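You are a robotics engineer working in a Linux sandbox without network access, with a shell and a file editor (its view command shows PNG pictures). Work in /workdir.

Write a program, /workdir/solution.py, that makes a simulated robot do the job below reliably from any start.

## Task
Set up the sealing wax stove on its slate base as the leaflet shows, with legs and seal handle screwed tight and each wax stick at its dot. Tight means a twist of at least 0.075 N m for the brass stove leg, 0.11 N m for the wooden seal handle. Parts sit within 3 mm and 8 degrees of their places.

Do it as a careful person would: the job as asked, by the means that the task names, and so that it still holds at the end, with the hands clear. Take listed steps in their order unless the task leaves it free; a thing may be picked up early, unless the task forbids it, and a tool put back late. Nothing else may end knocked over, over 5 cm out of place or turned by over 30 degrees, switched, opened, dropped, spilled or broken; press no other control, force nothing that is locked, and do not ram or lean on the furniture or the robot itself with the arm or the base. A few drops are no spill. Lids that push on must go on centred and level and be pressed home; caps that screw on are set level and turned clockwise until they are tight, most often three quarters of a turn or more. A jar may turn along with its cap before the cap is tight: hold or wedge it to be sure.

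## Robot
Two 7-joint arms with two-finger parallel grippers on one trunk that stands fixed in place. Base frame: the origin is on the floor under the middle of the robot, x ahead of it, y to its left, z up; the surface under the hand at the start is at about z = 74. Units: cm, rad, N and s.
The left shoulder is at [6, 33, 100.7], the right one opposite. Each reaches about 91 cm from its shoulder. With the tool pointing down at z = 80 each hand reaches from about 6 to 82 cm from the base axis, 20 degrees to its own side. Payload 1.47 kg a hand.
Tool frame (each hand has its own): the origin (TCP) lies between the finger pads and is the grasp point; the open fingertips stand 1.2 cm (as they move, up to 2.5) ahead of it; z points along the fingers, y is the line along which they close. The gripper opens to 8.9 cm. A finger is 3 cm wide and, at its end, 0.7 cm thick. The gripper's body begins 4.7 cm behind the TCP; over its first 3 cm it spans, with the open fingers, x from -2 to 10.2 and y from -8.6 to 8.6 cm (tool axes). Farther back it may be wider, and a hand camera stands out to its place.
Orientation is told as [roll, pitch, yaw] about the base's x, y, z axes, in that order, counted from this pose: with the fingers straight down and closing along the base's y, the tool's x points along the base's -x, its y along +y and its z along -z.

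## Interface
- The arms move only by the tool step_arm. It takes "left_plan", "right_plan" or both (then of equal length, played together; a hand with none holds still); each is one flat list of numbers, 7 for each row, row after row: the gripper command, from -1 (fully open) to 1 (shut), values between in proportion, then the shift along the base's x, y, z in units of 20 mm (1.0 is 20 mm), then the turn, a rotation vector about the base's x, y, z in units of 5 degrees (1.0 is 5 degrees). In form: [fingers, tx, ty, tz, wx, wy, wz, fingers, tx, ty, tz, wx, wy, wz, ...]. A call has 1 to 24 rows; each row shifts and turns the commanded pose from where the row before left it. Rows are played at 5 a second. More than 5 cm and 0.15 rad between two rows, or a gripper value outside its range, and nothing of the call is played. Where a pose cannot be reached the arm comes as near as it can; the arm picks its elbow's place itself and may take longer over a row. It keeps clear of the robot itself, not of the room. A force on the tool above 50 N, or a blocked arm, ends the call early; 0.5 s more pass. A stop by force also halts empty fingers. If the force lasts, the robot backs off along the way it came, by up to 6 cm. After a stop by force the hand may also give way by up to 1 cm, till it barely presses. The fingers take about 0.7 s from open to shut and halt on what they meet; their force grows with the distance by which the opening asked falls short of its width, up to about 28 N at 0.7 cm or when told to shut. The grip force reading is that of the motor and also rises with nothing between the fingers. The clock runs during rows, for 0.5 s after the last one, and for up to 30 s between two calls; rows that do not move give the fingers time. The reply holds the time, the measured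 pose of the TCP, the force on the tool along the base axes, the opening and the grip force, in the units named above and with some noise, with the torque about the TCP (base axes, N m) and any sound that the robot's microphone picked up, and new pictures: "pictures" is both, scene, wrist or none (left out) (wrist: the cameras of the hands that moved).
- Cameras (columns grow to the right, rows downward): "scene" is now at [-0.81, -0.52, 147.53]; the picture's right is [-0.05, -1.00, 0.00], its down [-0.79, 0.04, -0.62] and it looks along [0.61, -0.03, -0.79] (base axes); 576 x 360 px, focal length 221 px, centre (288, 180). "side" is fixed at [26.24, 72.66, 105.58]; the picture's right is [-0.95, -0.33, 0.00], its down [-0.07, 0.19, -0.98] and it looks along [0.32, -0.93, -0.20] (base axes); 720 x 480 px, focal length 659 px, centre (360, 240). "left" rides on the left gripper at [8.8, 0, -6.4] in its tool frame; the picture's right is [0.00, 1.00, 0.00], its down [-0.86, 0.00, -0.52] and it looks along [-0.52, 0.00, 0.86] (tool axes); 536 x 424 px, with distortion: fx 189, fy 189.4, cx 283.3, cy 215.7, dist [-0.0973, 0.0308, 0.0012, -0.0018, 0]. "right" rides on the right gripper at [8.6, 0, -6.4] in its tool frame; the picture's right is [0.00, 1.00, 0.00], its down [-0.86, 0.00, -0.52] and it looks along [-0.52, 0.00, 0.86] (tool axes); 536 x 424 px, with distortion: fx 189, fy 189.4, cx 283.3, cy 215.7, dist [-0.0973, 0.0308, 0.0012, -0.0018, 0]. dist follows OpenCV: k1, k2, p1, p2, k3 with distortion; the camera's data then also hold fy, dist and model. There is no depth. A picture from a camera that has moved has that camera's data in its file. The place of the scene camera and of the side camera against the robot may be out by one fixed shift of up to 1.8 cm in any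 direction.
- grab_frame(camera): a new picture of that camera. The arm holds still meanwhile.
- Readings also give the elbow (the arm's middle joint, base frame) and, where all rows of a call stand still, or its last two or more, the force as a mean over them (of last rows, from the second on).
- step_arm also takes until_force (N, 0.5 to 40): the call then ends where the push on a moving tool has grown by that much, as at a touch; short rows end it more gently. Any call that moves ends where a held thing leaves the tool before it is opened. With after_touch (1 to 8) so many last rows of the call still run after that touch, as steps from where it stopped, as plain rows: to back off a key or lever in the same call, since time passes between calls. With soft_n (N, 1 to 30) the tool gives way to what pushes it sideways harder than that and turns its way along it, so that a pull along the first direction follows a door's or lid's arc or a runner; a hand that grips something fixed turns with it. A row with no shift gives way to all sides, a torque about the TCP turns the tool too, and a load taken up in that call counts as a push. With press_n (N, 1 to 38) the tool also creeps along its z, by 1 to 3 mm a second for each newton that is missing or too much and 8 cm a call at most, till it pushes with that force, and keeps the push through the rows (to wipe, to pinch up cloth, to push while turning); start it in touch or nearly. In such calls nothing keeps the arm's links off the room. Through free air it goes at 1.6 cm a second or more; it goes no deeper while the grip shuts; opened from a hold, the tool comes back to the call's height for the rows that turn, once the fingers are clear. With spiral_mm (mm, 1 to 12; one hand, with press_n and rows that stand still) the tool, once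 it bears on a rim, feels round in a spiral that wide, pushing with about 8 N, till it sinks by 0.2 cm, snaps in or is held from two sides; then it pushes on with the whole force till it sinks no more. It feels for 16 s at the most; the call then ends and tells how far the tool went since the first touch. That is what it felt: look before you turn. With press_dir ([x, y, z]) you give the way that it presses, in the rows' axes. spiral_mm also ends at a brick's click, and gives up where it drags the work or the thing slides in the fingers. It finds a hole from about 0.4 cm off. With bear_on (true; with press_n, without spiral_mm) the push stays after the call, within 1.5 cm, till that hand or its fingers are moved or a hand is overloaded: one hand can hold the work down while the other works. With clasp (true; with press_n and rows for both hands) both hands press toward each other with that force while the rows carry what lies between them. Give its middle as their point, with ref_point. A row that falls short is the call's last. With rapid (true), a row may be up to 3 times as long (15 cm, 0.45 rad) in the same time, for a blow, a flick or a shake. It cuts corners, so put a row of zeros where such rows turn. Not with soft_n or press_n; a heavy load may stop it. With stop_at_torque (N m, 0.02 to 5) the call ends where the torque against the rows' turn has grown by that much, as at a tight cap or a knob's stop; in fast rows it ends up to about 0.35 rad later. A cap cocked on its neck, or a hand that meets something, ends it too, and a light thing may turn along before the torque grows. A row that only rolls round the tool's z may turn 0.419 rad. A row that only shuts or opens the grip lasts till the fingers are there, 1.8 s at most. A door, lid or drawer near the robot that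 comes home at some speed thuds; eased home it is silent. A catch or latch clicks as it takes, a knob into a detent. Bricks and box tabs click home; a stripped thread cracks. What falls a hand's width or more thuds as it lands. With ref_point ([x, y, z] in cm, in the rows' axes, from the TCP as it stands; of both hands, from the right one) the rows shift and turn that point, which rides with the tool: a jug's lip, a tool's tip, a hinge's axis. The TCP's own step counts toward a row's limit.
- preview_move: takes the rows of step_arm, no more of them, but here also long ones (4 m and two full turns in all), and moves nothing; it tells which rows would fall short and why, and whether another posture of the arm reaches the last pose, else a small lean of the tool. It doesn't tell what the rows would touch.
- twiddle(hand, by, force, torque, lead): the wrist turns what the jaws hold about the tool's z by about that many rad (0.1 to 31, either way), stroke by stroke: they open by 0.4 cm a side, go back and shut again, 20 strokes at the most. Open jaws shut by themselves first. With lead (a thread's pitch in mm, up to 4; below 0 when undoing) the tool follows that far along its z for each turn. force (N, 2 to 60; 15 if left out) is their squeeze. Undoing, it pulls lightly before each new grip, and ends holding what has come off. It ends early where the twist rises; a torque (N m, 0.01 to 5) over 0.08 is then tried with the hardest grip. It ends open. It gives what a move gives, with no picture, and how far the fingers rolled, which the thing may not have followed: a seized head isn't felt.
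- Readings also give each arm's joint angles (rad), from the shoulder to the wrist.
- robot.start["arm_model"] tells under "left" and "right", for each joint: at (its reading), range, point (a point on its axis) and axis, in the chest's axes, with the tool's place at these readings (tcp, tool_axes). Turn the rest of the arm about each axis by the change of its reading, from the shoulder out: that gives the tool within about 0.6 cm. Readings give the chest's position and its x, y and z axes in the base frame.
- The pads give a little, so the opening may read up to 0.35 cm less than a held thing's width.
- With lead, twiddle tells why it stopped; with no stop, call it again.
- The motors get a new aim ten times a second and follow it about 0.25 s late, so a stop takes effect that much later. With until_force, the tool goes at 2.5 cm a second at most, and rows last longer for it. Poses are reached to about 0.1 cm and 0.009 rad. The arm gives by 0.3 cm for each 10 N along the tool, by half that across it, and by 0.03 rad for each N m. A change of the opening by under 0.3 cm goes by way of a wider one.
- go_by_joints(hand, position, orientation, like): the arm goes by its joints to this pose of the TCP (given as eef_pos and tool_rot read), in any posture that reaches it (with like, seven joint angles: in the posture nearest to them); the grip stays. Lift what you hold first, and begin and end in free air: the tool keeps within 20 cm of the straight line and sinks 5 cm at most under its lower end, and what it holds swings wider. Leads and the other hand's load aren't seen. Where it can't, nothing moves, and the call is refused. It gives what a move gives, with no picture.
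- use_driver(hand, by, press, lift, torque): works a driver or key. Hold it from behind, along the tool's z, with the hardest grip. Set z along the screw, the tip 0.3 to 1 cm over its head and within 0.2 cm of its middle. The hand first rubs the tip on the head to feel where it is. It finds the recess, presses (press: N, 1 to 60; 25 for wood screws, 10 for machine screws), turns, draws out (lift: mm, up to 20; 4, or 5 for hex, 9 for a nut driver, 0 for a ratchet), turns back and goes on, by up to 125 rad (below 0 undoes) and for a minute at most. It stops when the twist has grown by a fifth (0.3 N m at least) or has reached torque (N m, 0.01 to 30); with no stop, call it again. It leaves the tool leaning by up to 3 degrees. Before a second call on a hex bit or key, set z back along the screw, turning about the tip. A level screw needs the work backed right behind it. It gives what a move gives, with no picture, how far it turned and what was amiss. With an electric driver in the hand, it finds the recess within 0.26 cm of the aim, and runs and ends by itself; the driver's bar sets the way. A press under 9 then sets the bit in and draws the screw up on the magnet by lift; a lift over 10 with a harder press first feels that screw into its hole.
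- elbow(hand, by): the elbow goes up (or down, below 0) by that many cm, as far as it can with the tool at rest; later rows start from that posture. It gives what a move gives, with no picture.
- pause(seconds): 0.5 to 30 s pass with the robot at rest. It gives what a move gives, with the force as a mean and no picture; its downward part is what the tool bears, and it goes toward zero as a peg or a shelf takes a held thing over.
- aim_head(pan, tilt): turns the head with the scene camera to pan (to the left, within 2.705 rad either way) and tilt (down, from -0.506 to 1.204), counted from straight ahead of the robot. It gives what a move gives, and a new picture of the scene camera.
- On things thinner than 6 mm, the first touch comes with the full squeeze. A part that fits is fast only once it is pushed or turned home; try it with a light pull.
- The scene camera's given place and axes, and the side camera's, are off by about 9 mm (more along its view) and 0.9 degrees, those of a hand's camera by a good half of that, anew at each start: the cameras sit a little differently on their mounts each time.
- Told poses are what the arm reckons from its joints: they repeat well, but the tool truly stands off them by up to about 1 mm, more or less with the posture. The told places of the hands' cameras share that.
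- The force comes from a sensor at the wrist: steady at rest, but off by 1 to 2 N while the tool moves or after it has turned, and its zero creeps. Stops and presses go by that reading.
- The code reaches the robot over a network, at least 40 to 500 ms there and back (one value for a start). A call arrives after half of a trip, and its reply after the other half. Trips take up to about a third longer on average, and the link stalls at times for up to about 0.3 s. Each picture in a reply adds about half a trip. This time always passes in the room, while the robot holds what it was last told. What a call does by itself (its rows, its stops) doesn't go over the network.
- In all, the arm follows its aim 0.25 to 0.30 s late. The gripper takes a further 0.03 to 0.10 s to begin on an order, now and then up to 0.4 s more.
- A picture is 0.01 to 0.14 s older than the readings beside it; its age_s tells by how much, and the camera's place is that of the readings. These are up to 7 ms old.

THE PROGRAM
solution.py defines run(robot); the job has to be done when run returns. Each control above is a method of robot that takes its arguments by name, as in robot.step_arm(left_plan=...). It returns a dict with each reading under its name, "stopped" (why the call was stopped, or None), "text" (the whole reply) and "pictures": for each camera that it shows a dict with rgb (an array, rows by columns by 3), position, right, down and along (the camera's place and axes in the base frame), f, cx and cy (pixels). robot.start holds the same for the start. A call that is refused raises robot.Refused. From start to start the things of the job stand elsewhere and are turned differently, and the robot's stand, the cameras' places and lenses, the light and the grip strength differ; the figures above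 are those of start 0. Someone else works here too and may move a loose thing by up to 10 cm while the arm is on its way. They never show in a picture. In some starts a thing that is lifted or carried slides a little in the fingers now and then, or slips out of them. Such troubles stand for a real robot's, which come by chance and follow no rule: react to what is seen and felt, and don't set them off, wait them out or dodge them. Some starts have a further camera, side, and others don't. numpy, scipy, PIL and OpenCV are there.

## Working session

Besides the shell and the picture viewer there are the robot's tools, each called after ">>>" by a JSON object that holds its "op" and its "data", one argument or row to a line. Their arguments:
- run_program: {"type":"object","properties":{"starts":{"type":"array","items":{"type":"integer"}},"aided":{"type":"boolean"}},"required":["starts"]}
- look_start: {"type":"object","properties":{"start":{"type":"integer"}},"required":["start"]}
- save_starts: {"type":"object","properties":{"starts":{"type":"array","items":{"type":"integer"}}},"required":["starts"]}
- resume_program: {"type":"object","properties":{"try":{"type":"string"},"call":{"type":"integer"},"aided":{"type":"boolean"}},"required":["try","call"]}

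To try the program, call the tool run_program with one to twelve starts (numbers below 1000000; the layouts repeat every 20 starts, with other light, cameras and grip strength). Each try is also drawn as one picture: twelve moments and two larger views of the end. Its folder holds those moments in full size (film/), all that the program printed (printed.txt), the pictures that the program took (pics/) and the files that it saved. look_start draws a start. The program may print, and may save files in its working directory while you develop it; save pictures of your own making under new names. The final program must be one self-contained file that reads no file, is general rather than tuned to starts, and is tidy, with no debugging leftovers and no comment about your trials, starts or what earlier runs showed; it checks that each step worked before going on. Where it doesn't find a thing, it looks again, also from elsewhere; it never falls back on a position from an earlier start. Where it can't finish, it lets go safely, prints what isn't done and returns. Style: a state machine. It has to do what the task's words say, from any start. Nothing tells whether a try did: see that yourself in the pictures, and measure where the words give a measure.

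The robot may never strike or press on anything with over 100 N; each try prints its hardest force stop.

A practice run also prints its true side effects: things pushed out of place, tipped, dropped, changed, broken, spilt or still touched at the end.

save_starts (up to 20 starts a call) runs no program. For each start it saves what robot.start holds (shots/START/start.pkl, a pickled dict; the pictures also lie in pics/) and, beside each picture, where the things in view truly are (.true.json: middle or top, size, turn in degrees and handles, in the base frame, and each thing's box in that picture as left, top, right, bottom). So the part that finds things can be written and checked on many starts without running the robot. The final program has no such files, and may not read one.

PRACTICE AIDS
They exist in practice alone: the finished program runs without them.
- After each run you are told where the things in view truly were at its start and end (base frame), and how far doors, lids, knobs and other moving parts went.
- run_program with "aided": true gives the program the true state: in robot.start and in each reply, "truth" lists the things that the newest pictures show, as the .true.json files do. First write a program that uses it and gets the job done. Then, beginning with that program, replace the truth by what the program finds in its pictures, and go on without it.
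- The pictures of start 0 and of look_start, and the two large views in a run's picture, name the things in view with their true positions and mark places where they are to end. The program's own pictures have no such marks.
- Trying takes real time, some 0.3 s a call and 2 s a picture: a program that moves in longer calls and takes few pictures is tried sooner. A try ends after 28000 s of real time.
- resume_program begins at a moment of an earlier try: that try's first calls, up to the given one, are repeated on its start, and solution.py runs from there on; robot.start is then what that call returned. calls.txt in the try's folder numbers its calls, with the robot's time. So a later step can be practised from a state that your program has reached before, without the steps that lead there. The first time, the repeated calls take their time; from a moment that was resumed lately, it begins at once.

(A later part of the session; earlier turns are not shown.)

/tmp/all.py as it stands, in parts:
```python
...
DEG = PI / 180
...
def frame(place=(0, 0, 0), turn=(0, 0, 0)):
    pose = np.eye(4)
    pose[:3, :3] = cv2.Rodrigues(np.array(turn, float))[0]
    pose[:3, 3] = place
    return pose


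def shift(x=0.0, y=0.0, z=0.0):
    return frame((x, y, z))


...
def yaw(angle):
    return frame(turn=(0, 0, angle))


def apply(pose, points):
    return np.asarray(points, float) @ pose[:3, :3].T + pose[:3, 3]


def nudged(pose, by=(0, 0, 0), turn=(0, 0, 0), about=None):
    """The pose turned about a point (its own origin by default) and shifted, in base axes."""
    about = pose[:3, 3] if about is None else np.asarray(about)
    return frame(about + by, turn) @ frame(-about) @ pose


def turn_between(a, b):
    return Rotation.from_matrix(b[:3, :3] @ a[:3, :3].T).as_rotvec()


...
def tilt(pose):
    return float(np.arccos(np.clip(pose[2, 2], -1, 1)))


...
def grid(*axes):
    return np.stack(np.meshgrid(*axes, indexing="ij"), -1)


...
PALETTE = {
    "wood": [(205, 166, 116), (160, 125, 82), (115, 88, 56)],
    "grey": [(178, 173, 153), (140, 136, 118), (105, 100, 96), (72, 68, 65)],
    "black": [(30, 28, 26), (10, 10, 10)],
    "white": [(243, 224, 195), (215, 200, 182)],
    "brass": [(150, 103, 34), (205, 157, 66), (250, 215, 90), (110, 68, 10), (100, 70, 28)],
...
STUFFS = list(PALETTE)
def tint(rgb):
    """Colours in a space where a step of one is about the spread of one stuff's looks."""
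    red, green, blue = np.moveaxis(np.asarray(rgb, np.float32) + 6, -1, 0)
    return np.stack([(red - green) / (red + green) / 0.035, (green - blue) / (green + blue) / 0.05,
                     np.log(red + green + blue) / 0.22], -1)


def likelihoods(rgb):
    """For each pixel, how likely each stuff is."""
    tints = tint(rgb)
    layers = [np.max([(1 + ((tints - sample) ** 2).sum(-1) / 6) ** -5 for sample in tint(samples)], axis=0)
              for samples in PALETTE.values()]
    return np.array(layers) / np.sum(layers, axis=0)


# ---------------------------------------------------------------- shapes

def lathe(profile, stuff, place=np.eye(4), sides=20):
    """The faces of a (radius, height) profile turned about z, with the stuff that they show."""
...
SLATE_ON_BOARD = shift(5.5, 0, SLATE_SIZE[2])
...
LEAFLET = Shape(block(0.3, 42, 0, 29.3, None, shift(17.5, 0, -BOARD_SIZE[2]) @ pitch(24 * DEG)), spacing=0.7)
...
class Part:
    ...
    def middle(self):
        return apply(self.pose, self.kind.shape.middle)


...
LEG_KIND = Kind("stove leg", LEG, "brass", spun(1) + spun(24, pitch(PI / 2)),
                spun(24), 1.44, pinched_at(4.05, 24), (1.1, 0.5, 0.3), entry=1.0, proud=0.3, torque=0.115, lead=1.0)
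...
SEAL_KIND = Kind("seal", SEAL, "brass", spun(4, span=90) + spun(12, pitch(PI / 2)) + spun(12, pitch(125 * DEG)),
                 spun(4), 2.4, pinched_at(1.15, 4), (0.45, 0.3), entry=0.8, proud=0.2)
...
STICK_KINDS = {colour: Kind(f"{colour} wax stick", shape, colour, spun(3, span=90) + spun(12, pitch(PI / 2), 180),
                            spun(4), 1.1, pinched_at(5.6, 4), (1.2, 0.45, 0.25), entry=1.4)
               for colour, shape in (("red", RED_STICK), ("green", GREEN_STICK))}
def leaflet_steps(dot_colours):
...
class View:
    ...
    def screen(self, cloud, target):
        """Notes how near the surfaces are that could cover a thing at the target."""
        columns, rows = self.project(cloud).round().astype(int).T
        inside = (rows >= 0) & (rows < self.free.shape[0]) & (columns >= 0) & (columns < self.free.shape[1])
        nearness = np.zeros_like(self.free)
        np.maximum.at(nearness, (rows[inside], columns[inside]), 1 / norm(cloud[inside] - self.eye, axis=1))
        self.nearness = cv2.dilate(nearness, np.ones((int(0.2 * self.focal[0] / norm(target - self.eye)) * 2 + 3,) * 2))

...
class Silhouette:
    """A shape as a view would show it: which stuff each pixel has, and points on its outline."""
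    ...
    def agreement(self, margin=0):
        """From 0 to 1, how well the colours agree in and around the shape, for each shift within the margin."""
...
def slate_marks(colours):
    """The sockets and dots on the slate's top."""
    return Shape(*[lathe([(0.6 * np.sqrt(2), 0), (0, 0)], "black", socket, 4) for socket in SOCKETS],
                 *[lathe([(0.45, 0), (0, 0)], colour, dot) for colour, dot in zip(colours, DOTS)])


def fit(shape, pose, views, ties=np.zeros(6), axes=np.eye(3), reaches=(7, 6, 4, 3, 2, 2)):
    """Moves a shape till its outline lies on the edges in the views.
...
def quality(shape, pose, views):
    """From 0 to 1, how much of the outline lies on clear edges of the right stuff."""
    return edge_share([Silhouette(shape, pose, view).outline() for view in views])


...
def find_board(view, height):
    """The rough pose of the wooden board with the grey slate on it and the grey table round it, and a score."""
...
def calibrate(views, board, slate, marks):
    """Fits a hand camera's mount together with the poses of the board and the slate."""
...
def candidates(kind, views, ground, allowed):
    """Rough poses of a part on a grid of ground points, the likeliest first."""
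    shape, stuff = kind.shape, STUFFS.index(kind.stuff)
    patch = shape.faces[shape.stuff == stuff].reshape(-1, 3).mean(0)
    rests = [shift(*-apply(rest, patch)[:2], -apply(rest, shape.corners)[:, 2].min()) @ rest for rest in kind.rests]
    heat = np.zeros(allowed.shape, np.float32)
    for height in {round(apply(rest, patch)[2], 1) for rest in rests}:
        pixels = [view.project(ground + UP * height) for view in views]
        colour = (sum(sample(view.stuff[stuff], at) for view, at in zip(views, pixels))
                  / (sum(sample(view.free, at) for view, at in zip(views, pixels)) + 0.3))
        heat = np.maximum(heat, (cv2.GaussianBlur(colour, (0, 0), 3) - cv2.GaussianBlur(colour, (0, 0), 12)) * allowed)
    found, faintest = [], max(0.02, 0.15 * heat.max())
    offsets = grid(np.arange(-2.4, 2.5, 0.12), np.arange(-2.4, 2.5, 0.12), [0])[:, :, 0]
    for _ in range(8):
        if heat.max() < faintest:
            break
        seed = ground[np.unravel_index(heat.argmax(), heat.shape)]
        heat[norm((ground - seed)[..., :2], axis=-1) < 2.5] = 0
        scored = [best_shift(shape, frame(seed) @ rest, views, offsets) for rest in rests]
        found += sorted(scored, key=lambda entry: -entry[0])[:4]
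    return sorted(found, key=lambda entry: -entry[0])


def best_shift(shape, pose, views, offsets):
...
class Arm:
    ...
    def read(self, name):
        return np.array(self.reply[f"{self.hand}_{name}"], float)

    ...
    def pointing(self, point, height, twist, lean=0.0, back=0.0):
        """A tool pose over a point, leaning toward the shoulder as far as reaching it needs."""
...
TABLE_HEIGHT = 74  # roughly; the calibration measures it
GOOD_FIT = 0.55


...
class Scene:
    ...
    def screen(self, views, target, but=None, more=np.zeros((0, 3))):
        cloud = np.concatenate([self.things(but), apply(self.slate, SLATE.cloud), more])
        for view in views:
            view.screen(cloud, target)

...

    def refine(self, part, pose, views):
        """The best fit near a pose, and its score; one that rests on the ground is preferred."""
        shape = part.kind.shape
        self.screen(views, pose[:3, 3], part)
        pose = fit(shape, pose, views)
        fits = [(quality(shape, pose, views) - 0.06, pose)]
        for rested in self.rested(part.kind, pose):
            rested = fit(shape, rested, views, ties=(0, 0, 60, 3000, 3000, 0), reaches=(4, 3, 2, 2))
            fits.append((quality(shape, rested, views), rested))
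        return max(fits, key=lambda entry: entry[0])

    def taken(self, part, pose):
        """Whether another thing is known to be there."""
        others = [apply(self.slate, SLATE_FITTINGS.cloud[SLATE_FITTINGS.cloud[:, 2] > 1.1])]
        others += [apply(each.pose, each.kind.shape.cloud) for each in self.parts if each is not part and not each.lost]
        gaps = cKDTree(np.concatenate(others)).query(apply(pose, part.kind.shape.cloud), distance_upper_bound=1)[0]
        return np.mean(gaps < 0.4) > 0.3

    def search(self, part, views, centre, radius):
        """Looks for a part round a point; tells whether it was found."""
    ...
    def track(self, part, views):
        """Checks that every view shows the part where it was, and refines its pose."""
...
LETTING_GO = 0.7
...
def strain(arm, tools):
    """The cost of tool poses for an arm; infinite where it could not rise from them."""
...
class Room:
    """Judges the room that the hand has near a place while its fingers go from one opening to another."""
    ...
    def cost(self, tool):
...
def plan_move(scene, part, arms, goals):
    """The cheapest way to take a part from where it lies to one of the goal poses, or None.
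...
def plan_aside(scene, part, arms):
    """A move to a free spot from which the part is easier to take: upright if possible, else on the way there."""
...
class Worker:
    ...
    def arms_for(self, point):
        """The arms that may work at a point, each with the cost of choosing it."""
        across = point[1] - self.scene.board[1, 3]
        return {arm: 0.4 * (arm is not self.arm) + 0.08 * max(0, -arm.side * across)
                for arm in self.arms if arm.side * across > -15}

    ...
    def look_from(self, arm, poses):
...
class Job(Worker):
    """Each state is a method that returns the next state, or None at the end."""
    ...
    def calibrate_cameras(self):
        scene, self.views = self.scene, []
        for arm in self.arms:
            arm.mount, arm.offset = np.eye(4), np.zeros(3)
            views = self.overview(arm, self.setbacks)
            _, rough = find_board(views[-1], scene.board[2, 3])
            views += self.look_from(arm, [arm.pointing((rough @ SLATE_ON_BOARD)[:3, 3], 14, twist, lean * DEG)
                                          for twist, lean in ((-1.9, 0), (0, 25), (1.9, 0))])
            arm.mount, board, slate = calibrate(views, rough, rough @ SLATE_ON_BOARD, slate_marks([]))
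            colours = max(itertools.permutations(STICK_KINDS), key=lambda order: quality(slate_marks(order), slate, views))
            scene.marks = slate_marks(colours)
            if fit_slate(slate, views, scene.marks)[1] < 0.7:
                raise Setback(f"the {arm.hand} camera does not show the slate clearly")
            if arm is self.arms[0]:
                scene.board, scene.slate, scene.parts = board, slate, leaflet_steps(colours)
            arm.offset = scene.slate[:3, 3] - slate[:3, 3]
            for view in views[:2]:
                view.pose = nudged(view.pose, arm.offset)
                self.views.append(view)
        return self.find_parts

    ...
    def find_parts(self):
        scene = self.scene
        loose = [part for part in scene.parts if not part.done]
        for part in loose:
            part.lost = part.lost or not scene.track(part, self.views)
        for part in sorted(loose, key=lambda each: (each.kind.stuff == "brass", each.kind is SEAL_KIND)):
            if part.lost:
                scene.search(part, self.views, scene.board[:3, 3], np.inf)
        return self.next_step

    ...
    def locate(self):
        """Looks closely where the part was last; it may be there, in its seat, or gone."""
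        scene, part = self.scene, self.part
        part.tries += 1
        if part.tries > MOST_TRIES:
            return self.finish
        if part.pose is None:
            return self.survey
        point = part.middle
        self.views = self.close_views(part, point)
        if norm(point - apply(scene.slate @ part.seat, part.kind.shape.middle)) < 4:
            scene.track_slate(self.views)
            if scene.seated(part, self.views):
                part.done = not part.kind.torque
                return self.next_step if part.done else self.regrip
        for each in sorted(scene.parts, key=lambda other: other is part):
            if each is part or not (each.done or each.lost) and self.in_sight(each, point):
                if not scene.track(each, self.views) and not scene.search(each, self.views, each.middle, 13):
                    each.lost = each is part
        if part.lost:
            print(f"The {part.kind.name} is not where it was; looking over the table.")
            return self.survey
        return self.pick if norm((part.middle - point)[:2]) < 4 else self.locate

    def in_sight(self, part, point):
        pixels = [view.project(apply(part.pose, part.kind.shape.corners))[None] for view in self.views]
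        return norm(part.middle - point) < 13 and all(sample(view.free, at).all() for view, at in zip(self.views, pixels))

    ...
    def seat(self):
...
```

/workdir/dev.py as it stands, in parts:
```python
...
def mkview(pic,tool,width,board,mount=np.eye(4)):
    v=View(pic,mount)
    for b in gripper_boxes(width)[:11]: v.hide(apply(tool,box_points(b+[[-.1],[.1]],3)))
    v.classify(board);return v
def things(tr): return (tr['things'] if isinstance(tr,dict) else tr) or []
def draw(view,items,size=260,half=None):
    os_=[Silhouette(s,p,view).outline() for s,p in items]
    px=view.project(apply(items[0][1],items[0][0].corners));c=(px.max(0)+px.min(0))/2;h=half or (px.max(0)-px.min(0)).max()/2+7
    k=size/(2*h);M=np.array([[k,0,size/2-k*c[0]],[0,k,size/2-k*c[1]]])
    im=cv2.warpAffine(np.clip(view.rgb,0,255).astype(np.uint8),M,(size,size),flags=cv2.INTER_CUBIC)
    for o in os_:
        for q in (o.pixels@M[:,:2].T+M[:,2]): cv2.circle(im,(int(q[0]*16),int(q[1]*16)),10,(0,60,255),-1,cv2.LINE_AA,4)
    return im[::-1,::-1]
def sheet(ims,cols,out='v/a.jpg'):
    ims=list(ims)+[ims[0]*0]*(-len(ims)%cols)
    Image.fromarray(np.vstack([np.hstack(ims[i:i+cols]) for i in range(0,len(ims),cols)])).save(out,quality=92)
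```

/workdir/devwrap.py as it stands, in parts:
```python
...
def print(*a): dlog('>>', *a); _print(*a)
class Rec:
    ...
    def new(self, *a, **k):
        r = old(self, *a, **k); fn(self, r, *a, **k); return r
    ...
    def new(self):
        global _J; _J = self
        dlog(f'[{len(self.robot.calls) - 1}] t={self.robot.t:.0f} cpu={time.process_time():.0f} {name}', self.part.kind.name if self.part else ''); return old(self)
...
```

View /workdir/v/a.jpg

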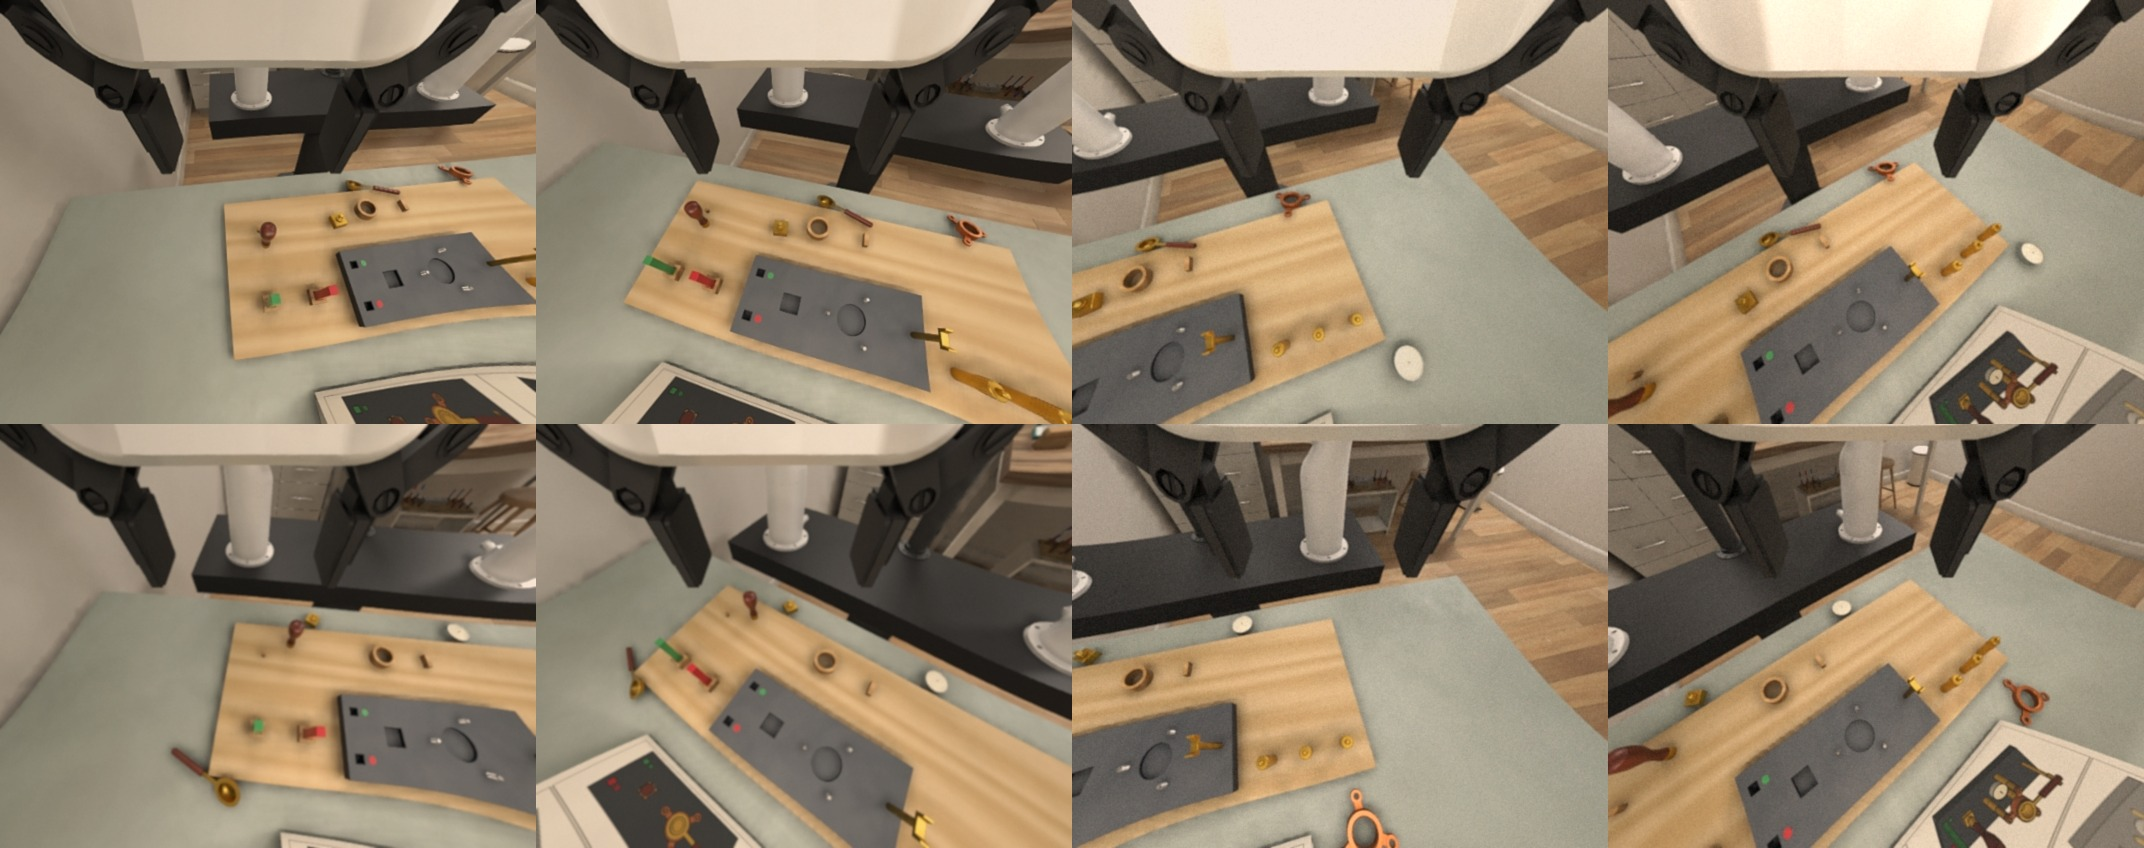

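```bash
cd /workdir && cat > d6.py <<'EOF'
from dev import *
cal=pickle.load(open('cal007.pkl','rb'))
class Rb: pass
for s,name in ((20,'trivet'),(27,'red wax stick'),(37,'red wax stick'),(37,'seal'),(31,'seal')):
    D=pickle.load(open(f'runs/007_start{s}/data.pkl','rb'));rb=Rb();rb.start=pickle.load(open(f'shots/{s-20}/start.pkl','rb'))
    j=Job(rb);j.scene=sc=Scene(cal[s,'right'][1]);sc.slate=cal[s,'right'][2];sc.parts=leaflet_steps(['red','green'])
    j.views=[]
    for tag,c,T,w,p,tr in D:
        if tag=='survey':
            v=mkview(p,T,w,cal[s,c][1],cal[s,c][0]);v.pose=nudged(v.pose,sc.slate[:3,3]-cal[s,c][2][:3,3]);j.views.append(v)
    j.find_parts()
    part=[p for p in sc.parts if p.kind.name==name][0]
    key={'seal':'brass seal'}.get(name,name)
    print(s,name,part.lost,[(t['centre'],t['tilt']) for d in D for t in things(d[5]) if key in t['name']][:1])
    old=sc.refine
    def rf(part,pose,views):
        r=old(part,pose,views);print('   ',apply(pose,part.kind.shape.middle),round(tilt(pose)/DEG),'->',f'{r[0]:.2f}',apply(r[1],part.kind.shape.middle),round(tilt(r[1])/DEG),sc.taken(part,r[1]),np.array([quality(part.kind.shape,r[1],[v]) for v in views]),'col',np.array([Silhouette(part.kind.shape,r[1],v).agreement()[0,0] for v in views]));return r
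    sc.refine=rf
    sc.search(part,j.views,sc.board[:3,3],np.inf)
EOF
python3 d6.py
```

```text
20 trivet False [([41.9, 11.6, 75.1], 15)]
    [42.37 12.61 74.64] 0 -> 0.56 [42.68 12.17 75.15] 16 False [0.64 0.69 0.63 0.52] col [0.48 0.68 0.45 0.61]
    [42.42 12.58 74.64] 0 -> 0.55 [42.68 12.17 75.15] 16 False [0.65 0.67 0.61 0.51] col [0.48 0.68 0.45 0.61]
    [42.5  12.61 74.64] 0 -> 0.55 [42.69 12.17 75.15] 16 False [0.65 0.67 0.61 0.51] col [0.48 0.68 0.45 0.61]
    [42.41 12.6  74.64] 0 -> 0.57 [42.69 12.17 75.13] 17 False [0.64 0.73 0.61 0.54] col [0.47 0.68 0.44 0.62]
    [42.43 12.58 74.64] 0 -> 0.55 [42.69 12.16 75.16] 16 False [0.65 0.68 0.61 0.5 ] col [0.48 0.68 0.45 0.61]
    [42.34 12.57 74.64] 0 -> 0.57 [42.69 12.17 75.13] 17 False [0.63 0.74 0.61 0.54] col [0.47 0.68 0.44 0.62]
    [42.35 12.73 74.64] 0 -> 0.56 [42.69 12.16 75.17] 16 False [0.66 0.69 0.62 0.53] col [0.47 0.68 0.45 0.62]
    [42.48 12.61 74.64] 0 -> 0.55 [42.69 12.17 75.15] 16 False [0.65 0.67 0.61 0.51] col [0.48 0.68 0.45 0.61]
27 red wax stick True [([68.2, -25.0, 78.8], 0)]
    [ 68.23 -24.93  78.8 ] 0 -> 0.52 [ 68.11 -25.82  78.91] 16 False [0.41 0.98 0.   0.  ] col [ 0.34  0.77  0.   -0.  ]
    [ 68.23 -24.93  78.8 ] 0 -> 0.51 [ 68.1  -25.83  78.91] 16 False [0.4  0.98 0.   0.  ] col [ 0.34  0.77  0.   -0.  ]
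    [ 68.23 -24.93  78.8 ] 0 -> 0.54 [ 68.11 -25.75  78.88] 15 False [0.43 0.98 0.   0.  ] col [ 0.35  0.76  0.   -0.01]
    [ 68.22 -25.43  78.8 ] 0 -> 0.51 [ 68.1  -25.84  78.92] 17 False [0.4  0.99 0.   0.  ] col [ 0.34  0.76  0.   -0.  ]
    [ 68.22 -25.43  78.8 ] 0 -> 0.52 [ 68.11 -25.81  78.9 ] 16 False [0.42 0.97 0.   0.  ] col [ 0.35  0.77  0.   -0.  ]
    [ 68.34 -25.43  78.8 ] 0 -> 0.51 [ 68.1  -25.83  78.92] 17 False [0.4  0.99 0.   0.  ] col [ 0.35  0.77  0.   -0.  ]
    [ 67.86 -25.43  75.6 ] 90 -> 0.25 [ 67.78 -25.26  75.6 ] 90 False [0.31 0.38 0.   0.05] col [0.28 0.44 0.   0.01]
    [ 68.21 -24.23  78.8 ] 0 -> 0.52 [ 68.11 -25.77  78.89] 16 False [0.42 0.99 0.   0.  ] col [ 0.35  0.77  0.   -0.  ]
37 red wax stick True [([48.2, -20.0, 78.8], 0)]
    [ 48.1  -20.21  78.83] 0 -> 0.41 [ 48.13 -21.41  79.09] 23 False [0.34 0.76 0.   0.  ] col [0.24 0.64 0.   0.  ]
    [ 48.22 -20.09  78.83] 0 -> 0.41 [ 48.13 -21.41  79.08] 23 False [0.33 0.77 0.   0.  ] col [0.24 0.63 0.   0.  ]
    [ 48.1  -20.09  78.83] 0 -> 0.46 [ 48.14 -21.21  78.99] 19 False [0.35 0.88 0.   0.  ] col [0.25 0.62 0.   0.  ]
    [ 48.08 -19.27  78.83] 0 -> 0.48 [ 48.12 -21.06  78.92] 16 False [0.36 0.9  0.   0.  ] col [0.25 0.66 0.   0.  ]
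    [ 48.08 -19.27  78.83] 0 -> 0.49 [ 48.15 -20.86  78.86] 13 False [0.39 0.87 0.   0.  ] col [0.27 0.68 0.   0.  ]
    [ 48.08 -19.27  78.83] 0 -> 0.50 [ 48.16 -20.8   78.85] 12 False [0.39 0.86 0.   0.  ] col [0.28 0.71 0.   0.  ]
    [ 47.98 -21.29  75.63] 90 -> 0.29 [ 47.88 -21.25  76.02] 83 False [0.3  0.47 0.   0.02] col [ 0.18  0.45  0.   -0.  ]
    [ 47.98 -21.47  75.63] 90 -> 0.30 [ 47.89 -21.28  76.06] 81 False [0.31 0.47 0.   0.02] col [ 0.18  0.46  0.   -0.  ]
37 seal True [([27.3, -17.8, 75.3], 0)]
    [ 27.61 -17.59  75.19] 125 -> 0.42 [ 27.43 -17.75  74.95] 111 False [0.4  0.52 0.58 0.42] col [0.61 0.66 0.61 0.74]
    [ 27.65 -17.62  75.19] 125 -> 0.46 [ 27.46 -17.77  74.95] 108 False [0.54 0.53 0.55 0.47] col [0.6  0.63 0.61 0.7 ]
    [ 27.7  -17.65  75.19] 125 -> 0.42 [ 27.43 -17.77  74.95] 111 False [0.37 0.55 0.58 0.41] col [0.61 0.66 0.61 0.74]
    [ 27.49 -17.68  75.19] 125 -> 0.49 [ 27.42 -17.82  74.88] 106 False [0.61 0.53 0.54 0.55] col [0.65 0.6  0.61 0.68]
    [ 27.61 -17.47  75.19] 125 -> 0.43 [ 27.08 -17.89  74.58] 109 False [0.4  0.59 0.42 0.54] col [0.59 0.67 0.63 0.76]
    [ 27.74 -17.78  75.19] 125 -> 0.44 [ 27.42 -17.9   75.03] 135 False [0.57 0.46 0.52 0.48] col [0.71 0.59 0.6  0.63]
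    [ 27.7  -17.84  75.19] 125 -> 0.44 [ 27.43 -17.92  75.19] 125 False [0.56 0.36 0.46 0.38] col [0.68 0.58 0.55 0.62]
    [ 27.69 -17.53  75.19] 125 -> 0.42 [ 27.08 -17.89  74.61] 110 False [0.39 0.57 0.42 0.55] col [0.59 0.67 0.62 0.76]
31 seal False [([43.2, -39.4, 75.7], 33)]
    [ 43.79 -39.12  75.26] 125 -> 0.55 [ 43.9  -39.03  75.35] 111 False [0.44 0.62 0.   0.68] col [0.74 0.67 0.   0.77]
    [ 43.79 -39.12  75.26] 125 -> 0.49 [ 43.76 -39.4   75.26] 125 False [0.46 0.58 0.   0.46] col [0.57 0.72 0.   0.77]
    [ 43.79 -39.3   75.26] 125 -> 0.54 [ 43.86 -39.15  75.25] 151 False [0.63 0.59 0.   0.59] col [0.68 0.63 0.   0.76]
    [ 43.83 -39.27  75.26] 125 -> 0.62 [ 43.83 -39.16  75.2 ] 148 False [0.74 0.6  0.   0.68] col [0.66 0.65 0.   0.76]
    [66.09 12.06 75.22] 90 -> -0.01 [66.12 11.82 74.84] 88 False [0.   0.   0.05 0.02] col [ 0.   -0.03  0.45  0.44]
    [65.66 12.06 75.22] 90 -> -0.01 [65.73 12.05 75.  ] 96 False [0.   0.   0.04 0.02] col [ 0.   -0.07  0.38  0.46]
    [65.95 11.53 76.32] 90 -> 0.16 [66.12 11.05 76.41] 86 True [0.   0.   0.03 0.29] col [ 0.   -0.02  0.47  0.45]
    [65.96 11.66 75.22] 90 -> -0.01 [66.07 11.28 75.41] 87 True [0.   0.   0.02 0.03] col [ 0.   -0.05  0.5   0.41]
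```

```bash
cd /workdir && cat > d7.py <<'EOF'
from dev import *
cal=pickle.load(open('cal007.pkl','rb'))
ims=[]
PAL=np.array([v[0] for v in PALETTE.values()],np.float32);PAL[4]=(255,255,0);PAL[5]=(255,128,0);PAL[6]=(128,0,128);PAL[7]=(255,0,0)
for s,kind,key in ((37,STICK_KINDS['red'],'red wax'),(37,SEAL_KIND,'brass seal'),(20,LEG_KIND,'stove leg')):
    D=pickle.load(open(f'runs/007_start{s}/data.pkl','rb'))
    sc=Scene(cal[s,'right'][1]);sc.slate=cal[s,'right'][2]
    views=[]
    for tag,c,T,w,p,tr in D:
        if tag=='survey':
            v=mkview(p,T,w,cal[s,c][1],cal[s,c][0]);v.pose=nudged(v.pose,sc.slate[:3,3]-cal[s,c][2][:3,3]);views.append(v)
    t=[t for d in D for t in things(d[5]) if key in t['name']][0]
    sh=kind.shape;mid=(sh.corners.max(0)+sh.corners.min(0))/2
    pose=frame(t['centre'])@yaw(t['yaw']*DEG)@frame(-mid)
    sc.screen(views,pose[:3,3])
    pose=fit(sh,pose,views,ties=(0,0,60,3000,3000,0))
    print(t,pose[:3,3],[quality(sh,pose,[v]) for v in views])
    for v in (views[:2] if kind is not LEG_KIND else views[2:]):
        ims.append(draw(v,[(sh,pose)]))
        v.rgb=np.einsum('kij,kc->ijc',v.stuff,PAL);ims.append(draw(v,[(sh,pose)]))
sheet(ims,4)
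EOF
python3 d7.py
```

```text
{'name': 'red wax stick', 'centre': [48.2, -20.0, 78.8], 'size': [1.1, 1.1, 7.5], 'yaw': -90.0, 'tilt': 0, 'foot_top_z': [75.1, 82.6]} [ 48.16 -20.08  75.05] [0.5702361488505875, 0.8331735814795621, 0.0, 0.0]
{'name': 'square brass seal', 'centre': [27.3, -17.8, 75.3], 'size': [2.4, 2.4, 2.6], 'yaw': 60.0, 'tilt': 0, 'foot_top_z': [74.0, 76.6]} [ 27.23 -17.89  74.  ] [0.6938127363380457, 0.5667618444836644, 0.7556414304691188, 0.63804452190282]
{'name': 'brass stove leg', 'centre': [65.7, 5.5, 78.0], 'size': [1.4, 1.4, 5.8], 'yaw': -90.0, 'tilt': 0, 'foot_top_z': [75.1, 80.9]} [65.83  5.5  75.11] [0.4625531616870235, 0.8779694166658137, 0.8838976155036333, 0.9204455987042222]
```

View /workdir/v/a.jpg

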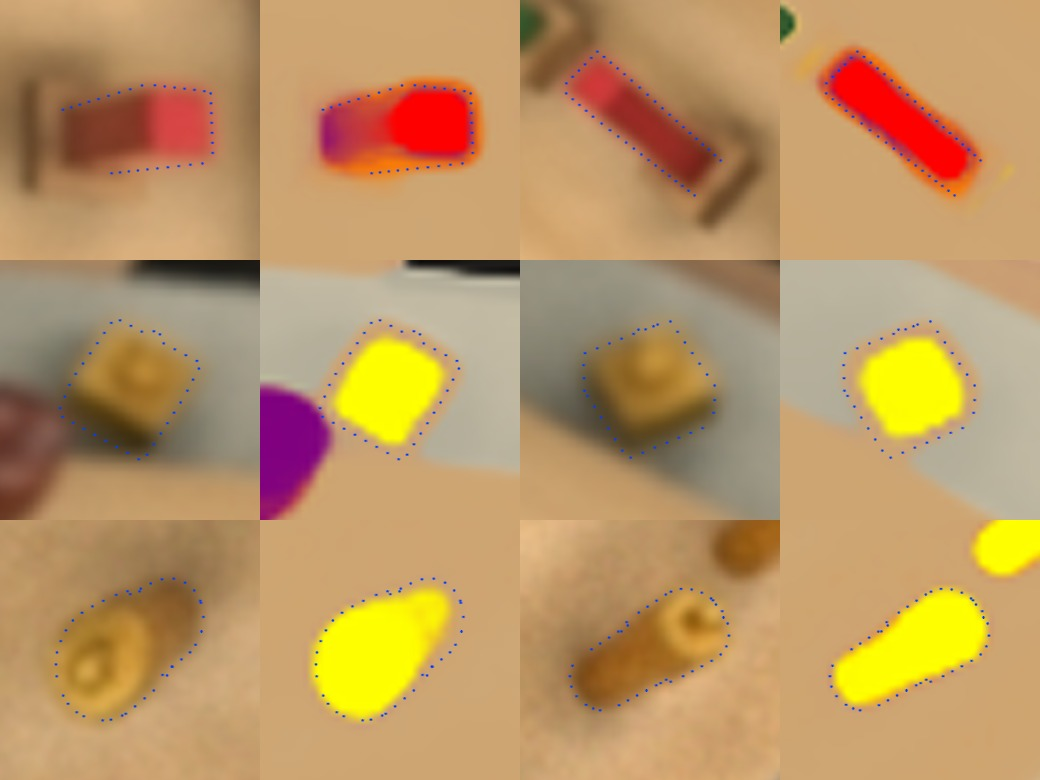

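```bash
cd /workdir && python3 - <<'EOF'
import re
def sub(f,a,b):
    s=open('src/'+f).read();assert s.count(a)==1,(f,a,s.count(a));open('src/'+f,'w').write(s.replace(a,b))
open('ed.py','w').write('''def sub(f,a,b):
    import glob
    f=glob.glob('/workdir/src/'+f+'*')[0] if not f.endswith('.py') else '/workdir/'+f
    s=open(f).read();assert s.count(a)==1,(f,a,s.count(a));open(f,'w').write(s.replace(a,b))
def fn(f,name,new):
    """replace a whole def/class by name"""
    import glob,ast
    f=glob.glob('/workdir/src/'+f+'*')[0];s=open(f).read();L=s.split('\\n')
    ns=[n for n in ast.walk(ast.parse(s)) if isinstance(n,(ast.FunctionDef,ast.ClassDef)) and n.name==name]
    assert len(ns)==1,(name,len(ns));n=ns[0];a=min([n.lineno]+[d.lineno for d in n.decorator_list])
    L[a-1:n.end_lineno+(0 if new else 1)]=new.strip('\\n').split('\\n') if new else [];open(f,'w').write('\\n'.join(L))
''')
from ed import *
fn('15','likelihoods','''
def likelihoods(rgb):
    """For each pixel, how likely each stuff is; a colour between those of two parts counts for both."""
    tints = tint(rgb)
    layers = np.array([np.max([(1 + ((tints - sample) ** 2).sum(-1) / 6) ** -5 for sample in tint(samples)], axis=0)
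                       for samples in PALETTE.values()])
    rivals = np.ones((len(STUFFS),) * 2, np.float32)
    rivals[STUFFS.index("brass"):, STUFFS.index("brass"):] = 0.25
    np.fill_diagonal(rivals, 1)
    return layers / np.tensordot(rivals, layers, 1)
''')
sub('30','''        scored = [best_shift(shape, frame(seed) @ rest, views, offsets) for rest in rests]
        found += sorted(scored, key=lambda entry: -entry[0])[:4]
    return sorted(found, key=lambda entry: -entry[0])
''','''        for _, alike in itertools.groupby(rests, key=lambda rest: round(tilt(rest), 2)):
            scored = [best_shift(shape, frame(seed) @ rest, views, offsets) for rest in alike]
            score, pose = max(scored, key=lambda entry: entry[0])
            if not any(norm(pose[:3, 3] - other[:3, 3]) < 0.5 and norm(turn_between(pose, other)) < 0.3
                       for _, other in found):
                found.append((score, pose))
    return sorted(found, key=lambda entry: -entry[0])
''')
fn('60','refine','''
    def refine(self, part, pose, views):
        """The best fit near a pose, and its score; one that rests on the ground is preferred."""
        shape, fits = part.kind.shape, []
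        self.screen(views, pose[:3, 3], part)
        free = fit(shape, fit(shape, pose, views, GROUNDED, reaches=(7, 6, 4)), views, reaches=(6, 4, 3, 2, 2))
        starts = [free] + [pose] * bool(norm(turn_between(pose, free)) > 8 * DEG)
        for rested in (each for start in starts for each in self.rested(part.kind, start)):
            rested = fit(shape, rested, views, GROUNDED, reaches=(4, 3, 2, 2))
            fits.append((quality(shape, rested, views), rested))
        return max(fits + [(quality(shape, free, views) - 0.06, free)], key=lambda entry: entry[0])
''')
sub('60','GOOD_FIT = 0.55\n','GOOD_FIT, ROUGH_FIT = 0.55, 0.35\nGROUNDED = (0, 0, 60, 3000, 3000, 0)\n')
fn('60','search','''
    def search(self, part, views, centre, radius, least=GOOD_FIT):
        """Looks for a part round a point; tells whether it was found."""
        spots = grid(np.arange(-22, 30, 0.25), np.arange(-55, 55, 0.25), [0])[:, :, 0]
        ground = apply(self.board, spots)
        ground[..., 2] = self.ground(ground)
        under_leaflet = (spots[..., 0] > LEAFLET.cloud[:, 0].min()) & (abs(spots[..., 1]) < LEAFLET.cloud[:, 1].max())
        allowed = ~under_leaflet & (norm((ground - centre)[..., :2], axis=-1) < radius)
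        guesses = [pose for colour, pose in candidates(part.kind, views, ground, allowed)
                   if colour > 0.15 and not self.taken(part, pose)]
        found = []
        for guess in guesses[:6] + [part.pose] * (not part.lost):
            score, pose = self.refine(part, guess, views)
            colour = best_shift(part.kind.shape, pose, views, np.zeros((1, 1, 3)))[0]
            if score > least and colour > 0.2 and not self.taken(part, pose):
                found.append((score + 0.3 * colour - 0.08 * (tilt(pose) > 50 * DEG), pose))
        if found:
            part.pose, part.lost = max(found, key=lambda entry: entry[0])[1], False
        return bool(found)
''')
sub('80','scene.search(part, self.views, scene.board[:3, 3], np.inf)','scene.search(part, self.views, scene.board[:3, 3], np.inf, ROUGH_FIT)')
sub('80','''            _, rough = find_board(views[-1], scene.board[2, 3])
            views += self.look_from(arm, [arm.pointing((rough @ SLATE_ON_BOARD)[:3, 3], 14, twist, lean * DEG)
                                          for twist, lean in ((-1.9, 0), (0, 25), (1.9, 0))])
            arm.mount, board, slate = calibrate(views, rough, rough @ SLATE_ON_BOARD, slate_marks([]))
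''','''            views += self.look_from(arm, [arm.pointing(scene.slate[:3, 3], 14, twist, lean * DEG)
                                          for twist, lean in ((-1.9, 0), (0, 25), (1.9, 0))])
            arm.mount, board, slate = calibrate(views, scene.board, scene.slate, slate_marks([]))
''')
sub('80','''        for each in sorted(scene.parts, key=lambda other: other is part):
            if each is part or not (each.done or each.lost) and self.in_sight(each, point):
                if not scene.track(each, self.views) and not scene.search(each, self.views, each.middle, 13):
                    each.lost = each is part
        if part.lost:
''','''        for other in scene.parts:
            if other is not part and not (other.done or other.lost) and self.in_sight(other, point):
                if not scene.track(other, self.views):
                    scene.search(other, self.views, other.middle, 13)
        if not (scene.search(part, self.views, point, 3) or scene.search(part, self.views, point, 14)):
            part.lost = True
''')
EOF
cat > d5.py <<'EOF'
from dev import *
cal=pickle.load(open('cal007.pkl','rb'))
class Rb: pass
out={}
for s in (20,27,28,31,32,37):
    D=pickle.load(open(f'runs/007_start{s}/data.pkl','rb'));rb=Rb();rb.start=pickle.load(open(f'shots/{s-20}/start.pkl','rb'))
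    j=Job(rb);j.scene=sc=Scene(cal[s,'right'][1]);sc.slate=cal[s,'right'][2];sc.parts=leaflet_steps(['red','green'])
    def mv(c,T,w,p):
        v=mkview(p,T,w,cal[s,c][1],cal[s,c][0]);v.pose=nudged(v.pose,sc.slate[:3,3]-cal[s,c][2][:3,3]);return v
    j.views=[mv(c,T,w,p) for tag,c,T,w,p,tr in D if tag=='survey']
    t=time.time();j.find_parts();print(s,round(time.time()-t,1))
    for p in sc.parts:
        if p.lost: print('  LOST',p.kind.name);continue
        key={'seal':'brass seal'}.get(p.kind.name,p.kind.name);sh=p.kind.shape;mid=(sh.corners.max(0)+sh.corners.min(0))/2
        def err(vs):
            e,t=min([(apply(p.pose,mid)-t['centre'],t) for d in D for t in things(d[5]) if key in t['name']],key=lambda x:norm(x[0]))
            return norm(e)>.3 or abs(tilt(p.pose)/DEG-t['tilt'])>3,f"{e} t{tilt(p.pose)/DEG:.0f}/{t['tilt']} q{quality(sh,p.pose,vs):.2f}"
        a=err(j.views);vs=[mv(c,T,w,q) for tag,c,T,w,q,tr in D if key in tag and norm(T[:2,3]-p.middle[:2])<12];b=(0,'')
        if vs: t=time.time();ok=sc.search(p,vs,p.middle,3);b=err(vs);b=(b[0] or not ok,b[1]+f' {ok} {time.time()-t:.1f}s')
        if a[0] or b[0]: print('  ',p.kind.name,a[1],'|',b[1])
    out[s]=(sc.board,sc.slate,[p.pose for p in sc.parts])
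pickle.dump(out,open('sc007.pkl','wb'))
EOF
python3 d5.py
```

```text
20 11.6
   trivet [ 0.7   1.36 -0.01] t16/15 q0.65 | [0.73 1.33 0.04] t16/15 q0.77 True 0.5s
27 13.2
   stove leg [ 0.02  0.3  -0.21] t3/0 q0.84 | [-0.02  0.14 -0.05] t0/0 q0.96 True 0.5s
   trivet [-1.09  1.09 -0.05] t0/0 q0.92 | [-1.09  1.05 -0.05] t0/0 q0.86 True 0.3s
28 10.9
   seal handle [0.08 0.19 0.22] t93/85 q0.32 | [0.01 0.14 0.01] t85/85 q0.88 True 0.9s
31 11.2
   trivet [1.06 1.23 0.04] t0/0 q0.80 | [1.05 1.2  0.04] t0/0 q0.86 True 0.3s
   seal [0.17 0.21 0.19] t33/33 q0.80 | [ 0.05  0.18 -0.01] t35/33 q0.91 True 0.3s
32 10.3
   trivet [ 1.47 -0.19 -0.14] t11/14 q0.80 | [ 1.52 -0.22  0.04] t15/14 q0.76 True 0.6s
37 10.9
   stove leg [-0.07  0.14 -0.21] t4/0 q0.82 | [-0.1  -0.04 -0.03] t0/0 q0.92 True 0.5s
   seal [-0.07 -0.09 -0.02] t0/0 q0.67 | [-0.04 -0.09  0.08] t11/0 q0.73 True 0.4s
```

```bash
cd /workdir && python3 - <<'EOF'
from ed import *
sub('60','quality(shape, free, views) - 0.06, free','quality(shape, free, views) - 0.12, free')
EOF
cat > d8.py <<'EOF'
from dev import *
S=pickle.load(open('sc007.pkl','rb'))
class Rb: pass
for s in S:
    rb=Rb();rb.start=pickle.load(open(f'shots/{s-20}/start.pkl','rb'))
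    j=Job(rb);j.scene=sc=Scene(S[s][0]);sc.slate=S[s][1];sc.parts=leaflet_steps(['red','green'])
    for p,q in zip(sc.parts,S[s][2]): p.pose=q;p.lost=False
    print(s,sc.board[:3,3])
    for p in sc.parts:
        t=time.time();k=p.kind;arms=j.arms_for(p.middle)
        pl=plan_aside(sc,p,arms) if tilt(p.pose)>1 else plan_move(sc,p,arms,[sc.slate@p.seat@shift(z=k.proud)@tn for tn in k.turns])
        t=time.time()-t
        x=''
        if pl:
            a=Room(sc,p,p.middle,pl.opening);b=Room(sc,p,pl.goal[:3,3],k.width+LETTING_GO);j.arm=pl.arm
            x=f'{pl.arm.hand} {pl.cost:.2f} {pl.grasp[:3,3]} lean {180-tilt(pl.grasp)/DEG:.0f} slant {180-tilt(p.pose@pl.grasp)/DEG:.0f} {pl.opening:.1f} room {a.cost(p.pose@pl.grasp):.2f} {b.cost(pl.goal@pl.grasp):.2f} strain {strain(pl.arm,p.pose@pl.grasp):.2f} {strain(pl.arm,pl.goal@pl.grasp):.2f}'
        if not pl or pl.cost>0.9: print('  ',k.name,(p.middle-sc.board[:3,3]).round(),f't{tilt(p.pose)/DEG:.0f}',x,f'{t:.1f}s')
        p.pose=sc.slate@p.seat
EOF
python3 d8.py
```

```text
20 [ 57.33 -12.03  75.2 ]
   tea light [16. 33. -0.] t0 left 1.07 [-0.75  0.    3.11] lean 0 slant 0 5.2 room 0.00 0.00 strain 0.00 0.27 1.3s
   stove leg [ 9. 17.  3.] t0 left 1.31 [-0.17  0.1   5.48] lean 8 slant 8 2.8 room 0.00 0.00 strain 0.03 0.09 0.1s
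   stove leg [ 9. 22.  3.] t0 left 1.39 [-0.32 -0.19  5.45] lean 15 slant 15 2.8 room 0.00 0.00 strain 0.10 0.10 0.1s
   trivet [-15.  24.  -0.] t16 left 1.86 [-0.21  0.36  3.3 ] lean 15 slant 15 5.6 room 0.00 0.00 strain 0.11 0.10 3.4s
   melting spoon [-13.  -1.   0.] t28 right 6.08 [-4.89  0.57  3.31] lean 17 slant 16 2.4 room 2.17 0.00 strain 0.11 0.35 6.5s
27 [62.22 -6.83 75.05]
   tea light [-14.  24.   0.] t25 left 1.94 [0.24 0.88 3.25] lean 8 slant 24 5.2 room 0.00 0.00 strain 0.27 0.41 3.5s
   stove leg [ 8. 17.  3.] t0 left 1.44 [-0.32 -0.19  5.45] lean 15 slant 15 2.8 room 0.00 0.00 strain 0.10 0.10 0.1s
   stove leg [ 8. 22.  3.] t0 left 1.41 [-0.36 -0.1   5.45] lean 15 slant 15 2.8 room 0.00 0.00 strain 0.10 0.10 0.1s
   trivet [16. 29. -1.] t0 left 1.27 [-0.26 -0.45  2.92] lean 15 slant 15 5.6 room 0.00 0.00 strain 0.10 0.31 0.4s
   melting spoon [-8. -2.  2.] t2 left 2.38 [-5.47  0.    3.09] lean 8 slant 9 2.4 room 0.00 0.00 strain 0.03 0.03 0.1s
   seal [  1. -16.   1.] t0 right 1.23 [0.   0.75 3.39] lean 0 slant 0 3.8 room 0.00 0.00 strain 0.00 0.00 0.7s
28 [62.16  3.28 75.17]
   trivet [-11.   1.   1.] t0 left 1.94 [-0.6   1.04  3.12] lean 0 slant 0 5.6 room 0.25 0.00 strain 0.00 0.00 15.7s
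   melting spoon [-11. -10.   1.] t5 left 3.23 [-5.2   0.    3.11] lean 0 slant 5 2.4 room 0.00 0.00 strain 0.01 0.00 0.4s
   seal handle [ -6. -35.  -0.] t85 right 3.75 [-1.54  0.    6.16] lean 30 slant 55 3.8 room 0.00 0.00 strain 1.38 0.41 0.2s
31 [ 57.28 -16.78  75.15]
   tea light [-15.  15.  -0.] t0 right 1.98 [-0.72  0.19  3.11] lean 0 slant 0 5.2 room 0.00 0.00 strain 0.00 0.00 3.2s
   stove leg [ 8. 17.  3.] t0 left 1.85 [-0.26  0.26  5.45] lean 15 slant 15 2.8 room 0.00 0.00 strain 0.10 0.10 0.1s
   stove leg [ 8. 22.  3.] t0 left 1.60 [-0.32  0.19  5.45] lean 15 slant 15 2.8 room 0.00 0.00 strain 0.10 0.26 0.1s
   stove leg [ 8. 27.  3.] t0 left 1.17 [-0.17 -0.1   5.48] lean 8 slant 8 2.8 room 0.00 0.00 strain 0.03 0.05 0.1s
   trivet [12. 35. -1.] t0 left 1.64 [0.28 0.   2.97] lean 22 slant 22 5.6 room 0.00 0.00 strain 0.22 0.24 1.7s
   melting spoon [-6.  2.  1.] t5 left 6.21 [-4.89 -0.57  3.31] lean 17 slant 15 1.6 room 2.14 0.00 strain 0.13 0.13 10.8s
   seal [-14. -22.   0.] t35 right 1.24 [-0.   -0.    3.24] lean 0 slant 35 3.8 room 0.00 0.00 strain 0.57 0.00 0.1s
32 [57.18  2.96 75.15]
   trivet [ 0. 33. -0.] t15 left 1.19 [-0.38 -0.65  2.84] lean 8 slant 23 5.6 room 0.00 0.22 strain 0.24 0.03 2.3s
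   melting spoon [-12. -31.  -0.] t16  11.4s
37 [42.11 -2.12 75.08]
   melting spoon [ 13. -30.  -0.] t36 right 6.19 [-5.65  1.08  3.05] lean 31 slant 6 2.4 room 1.31 0.73 strain 0.01 0.44 5.0s
   seal [-15. -16.   0.] t11 right 0.93 [0.   1.2  3.24] lean 0 slant 11 3.8 room 0.00 0.00 strain 0.06 0.00 0.2s
```

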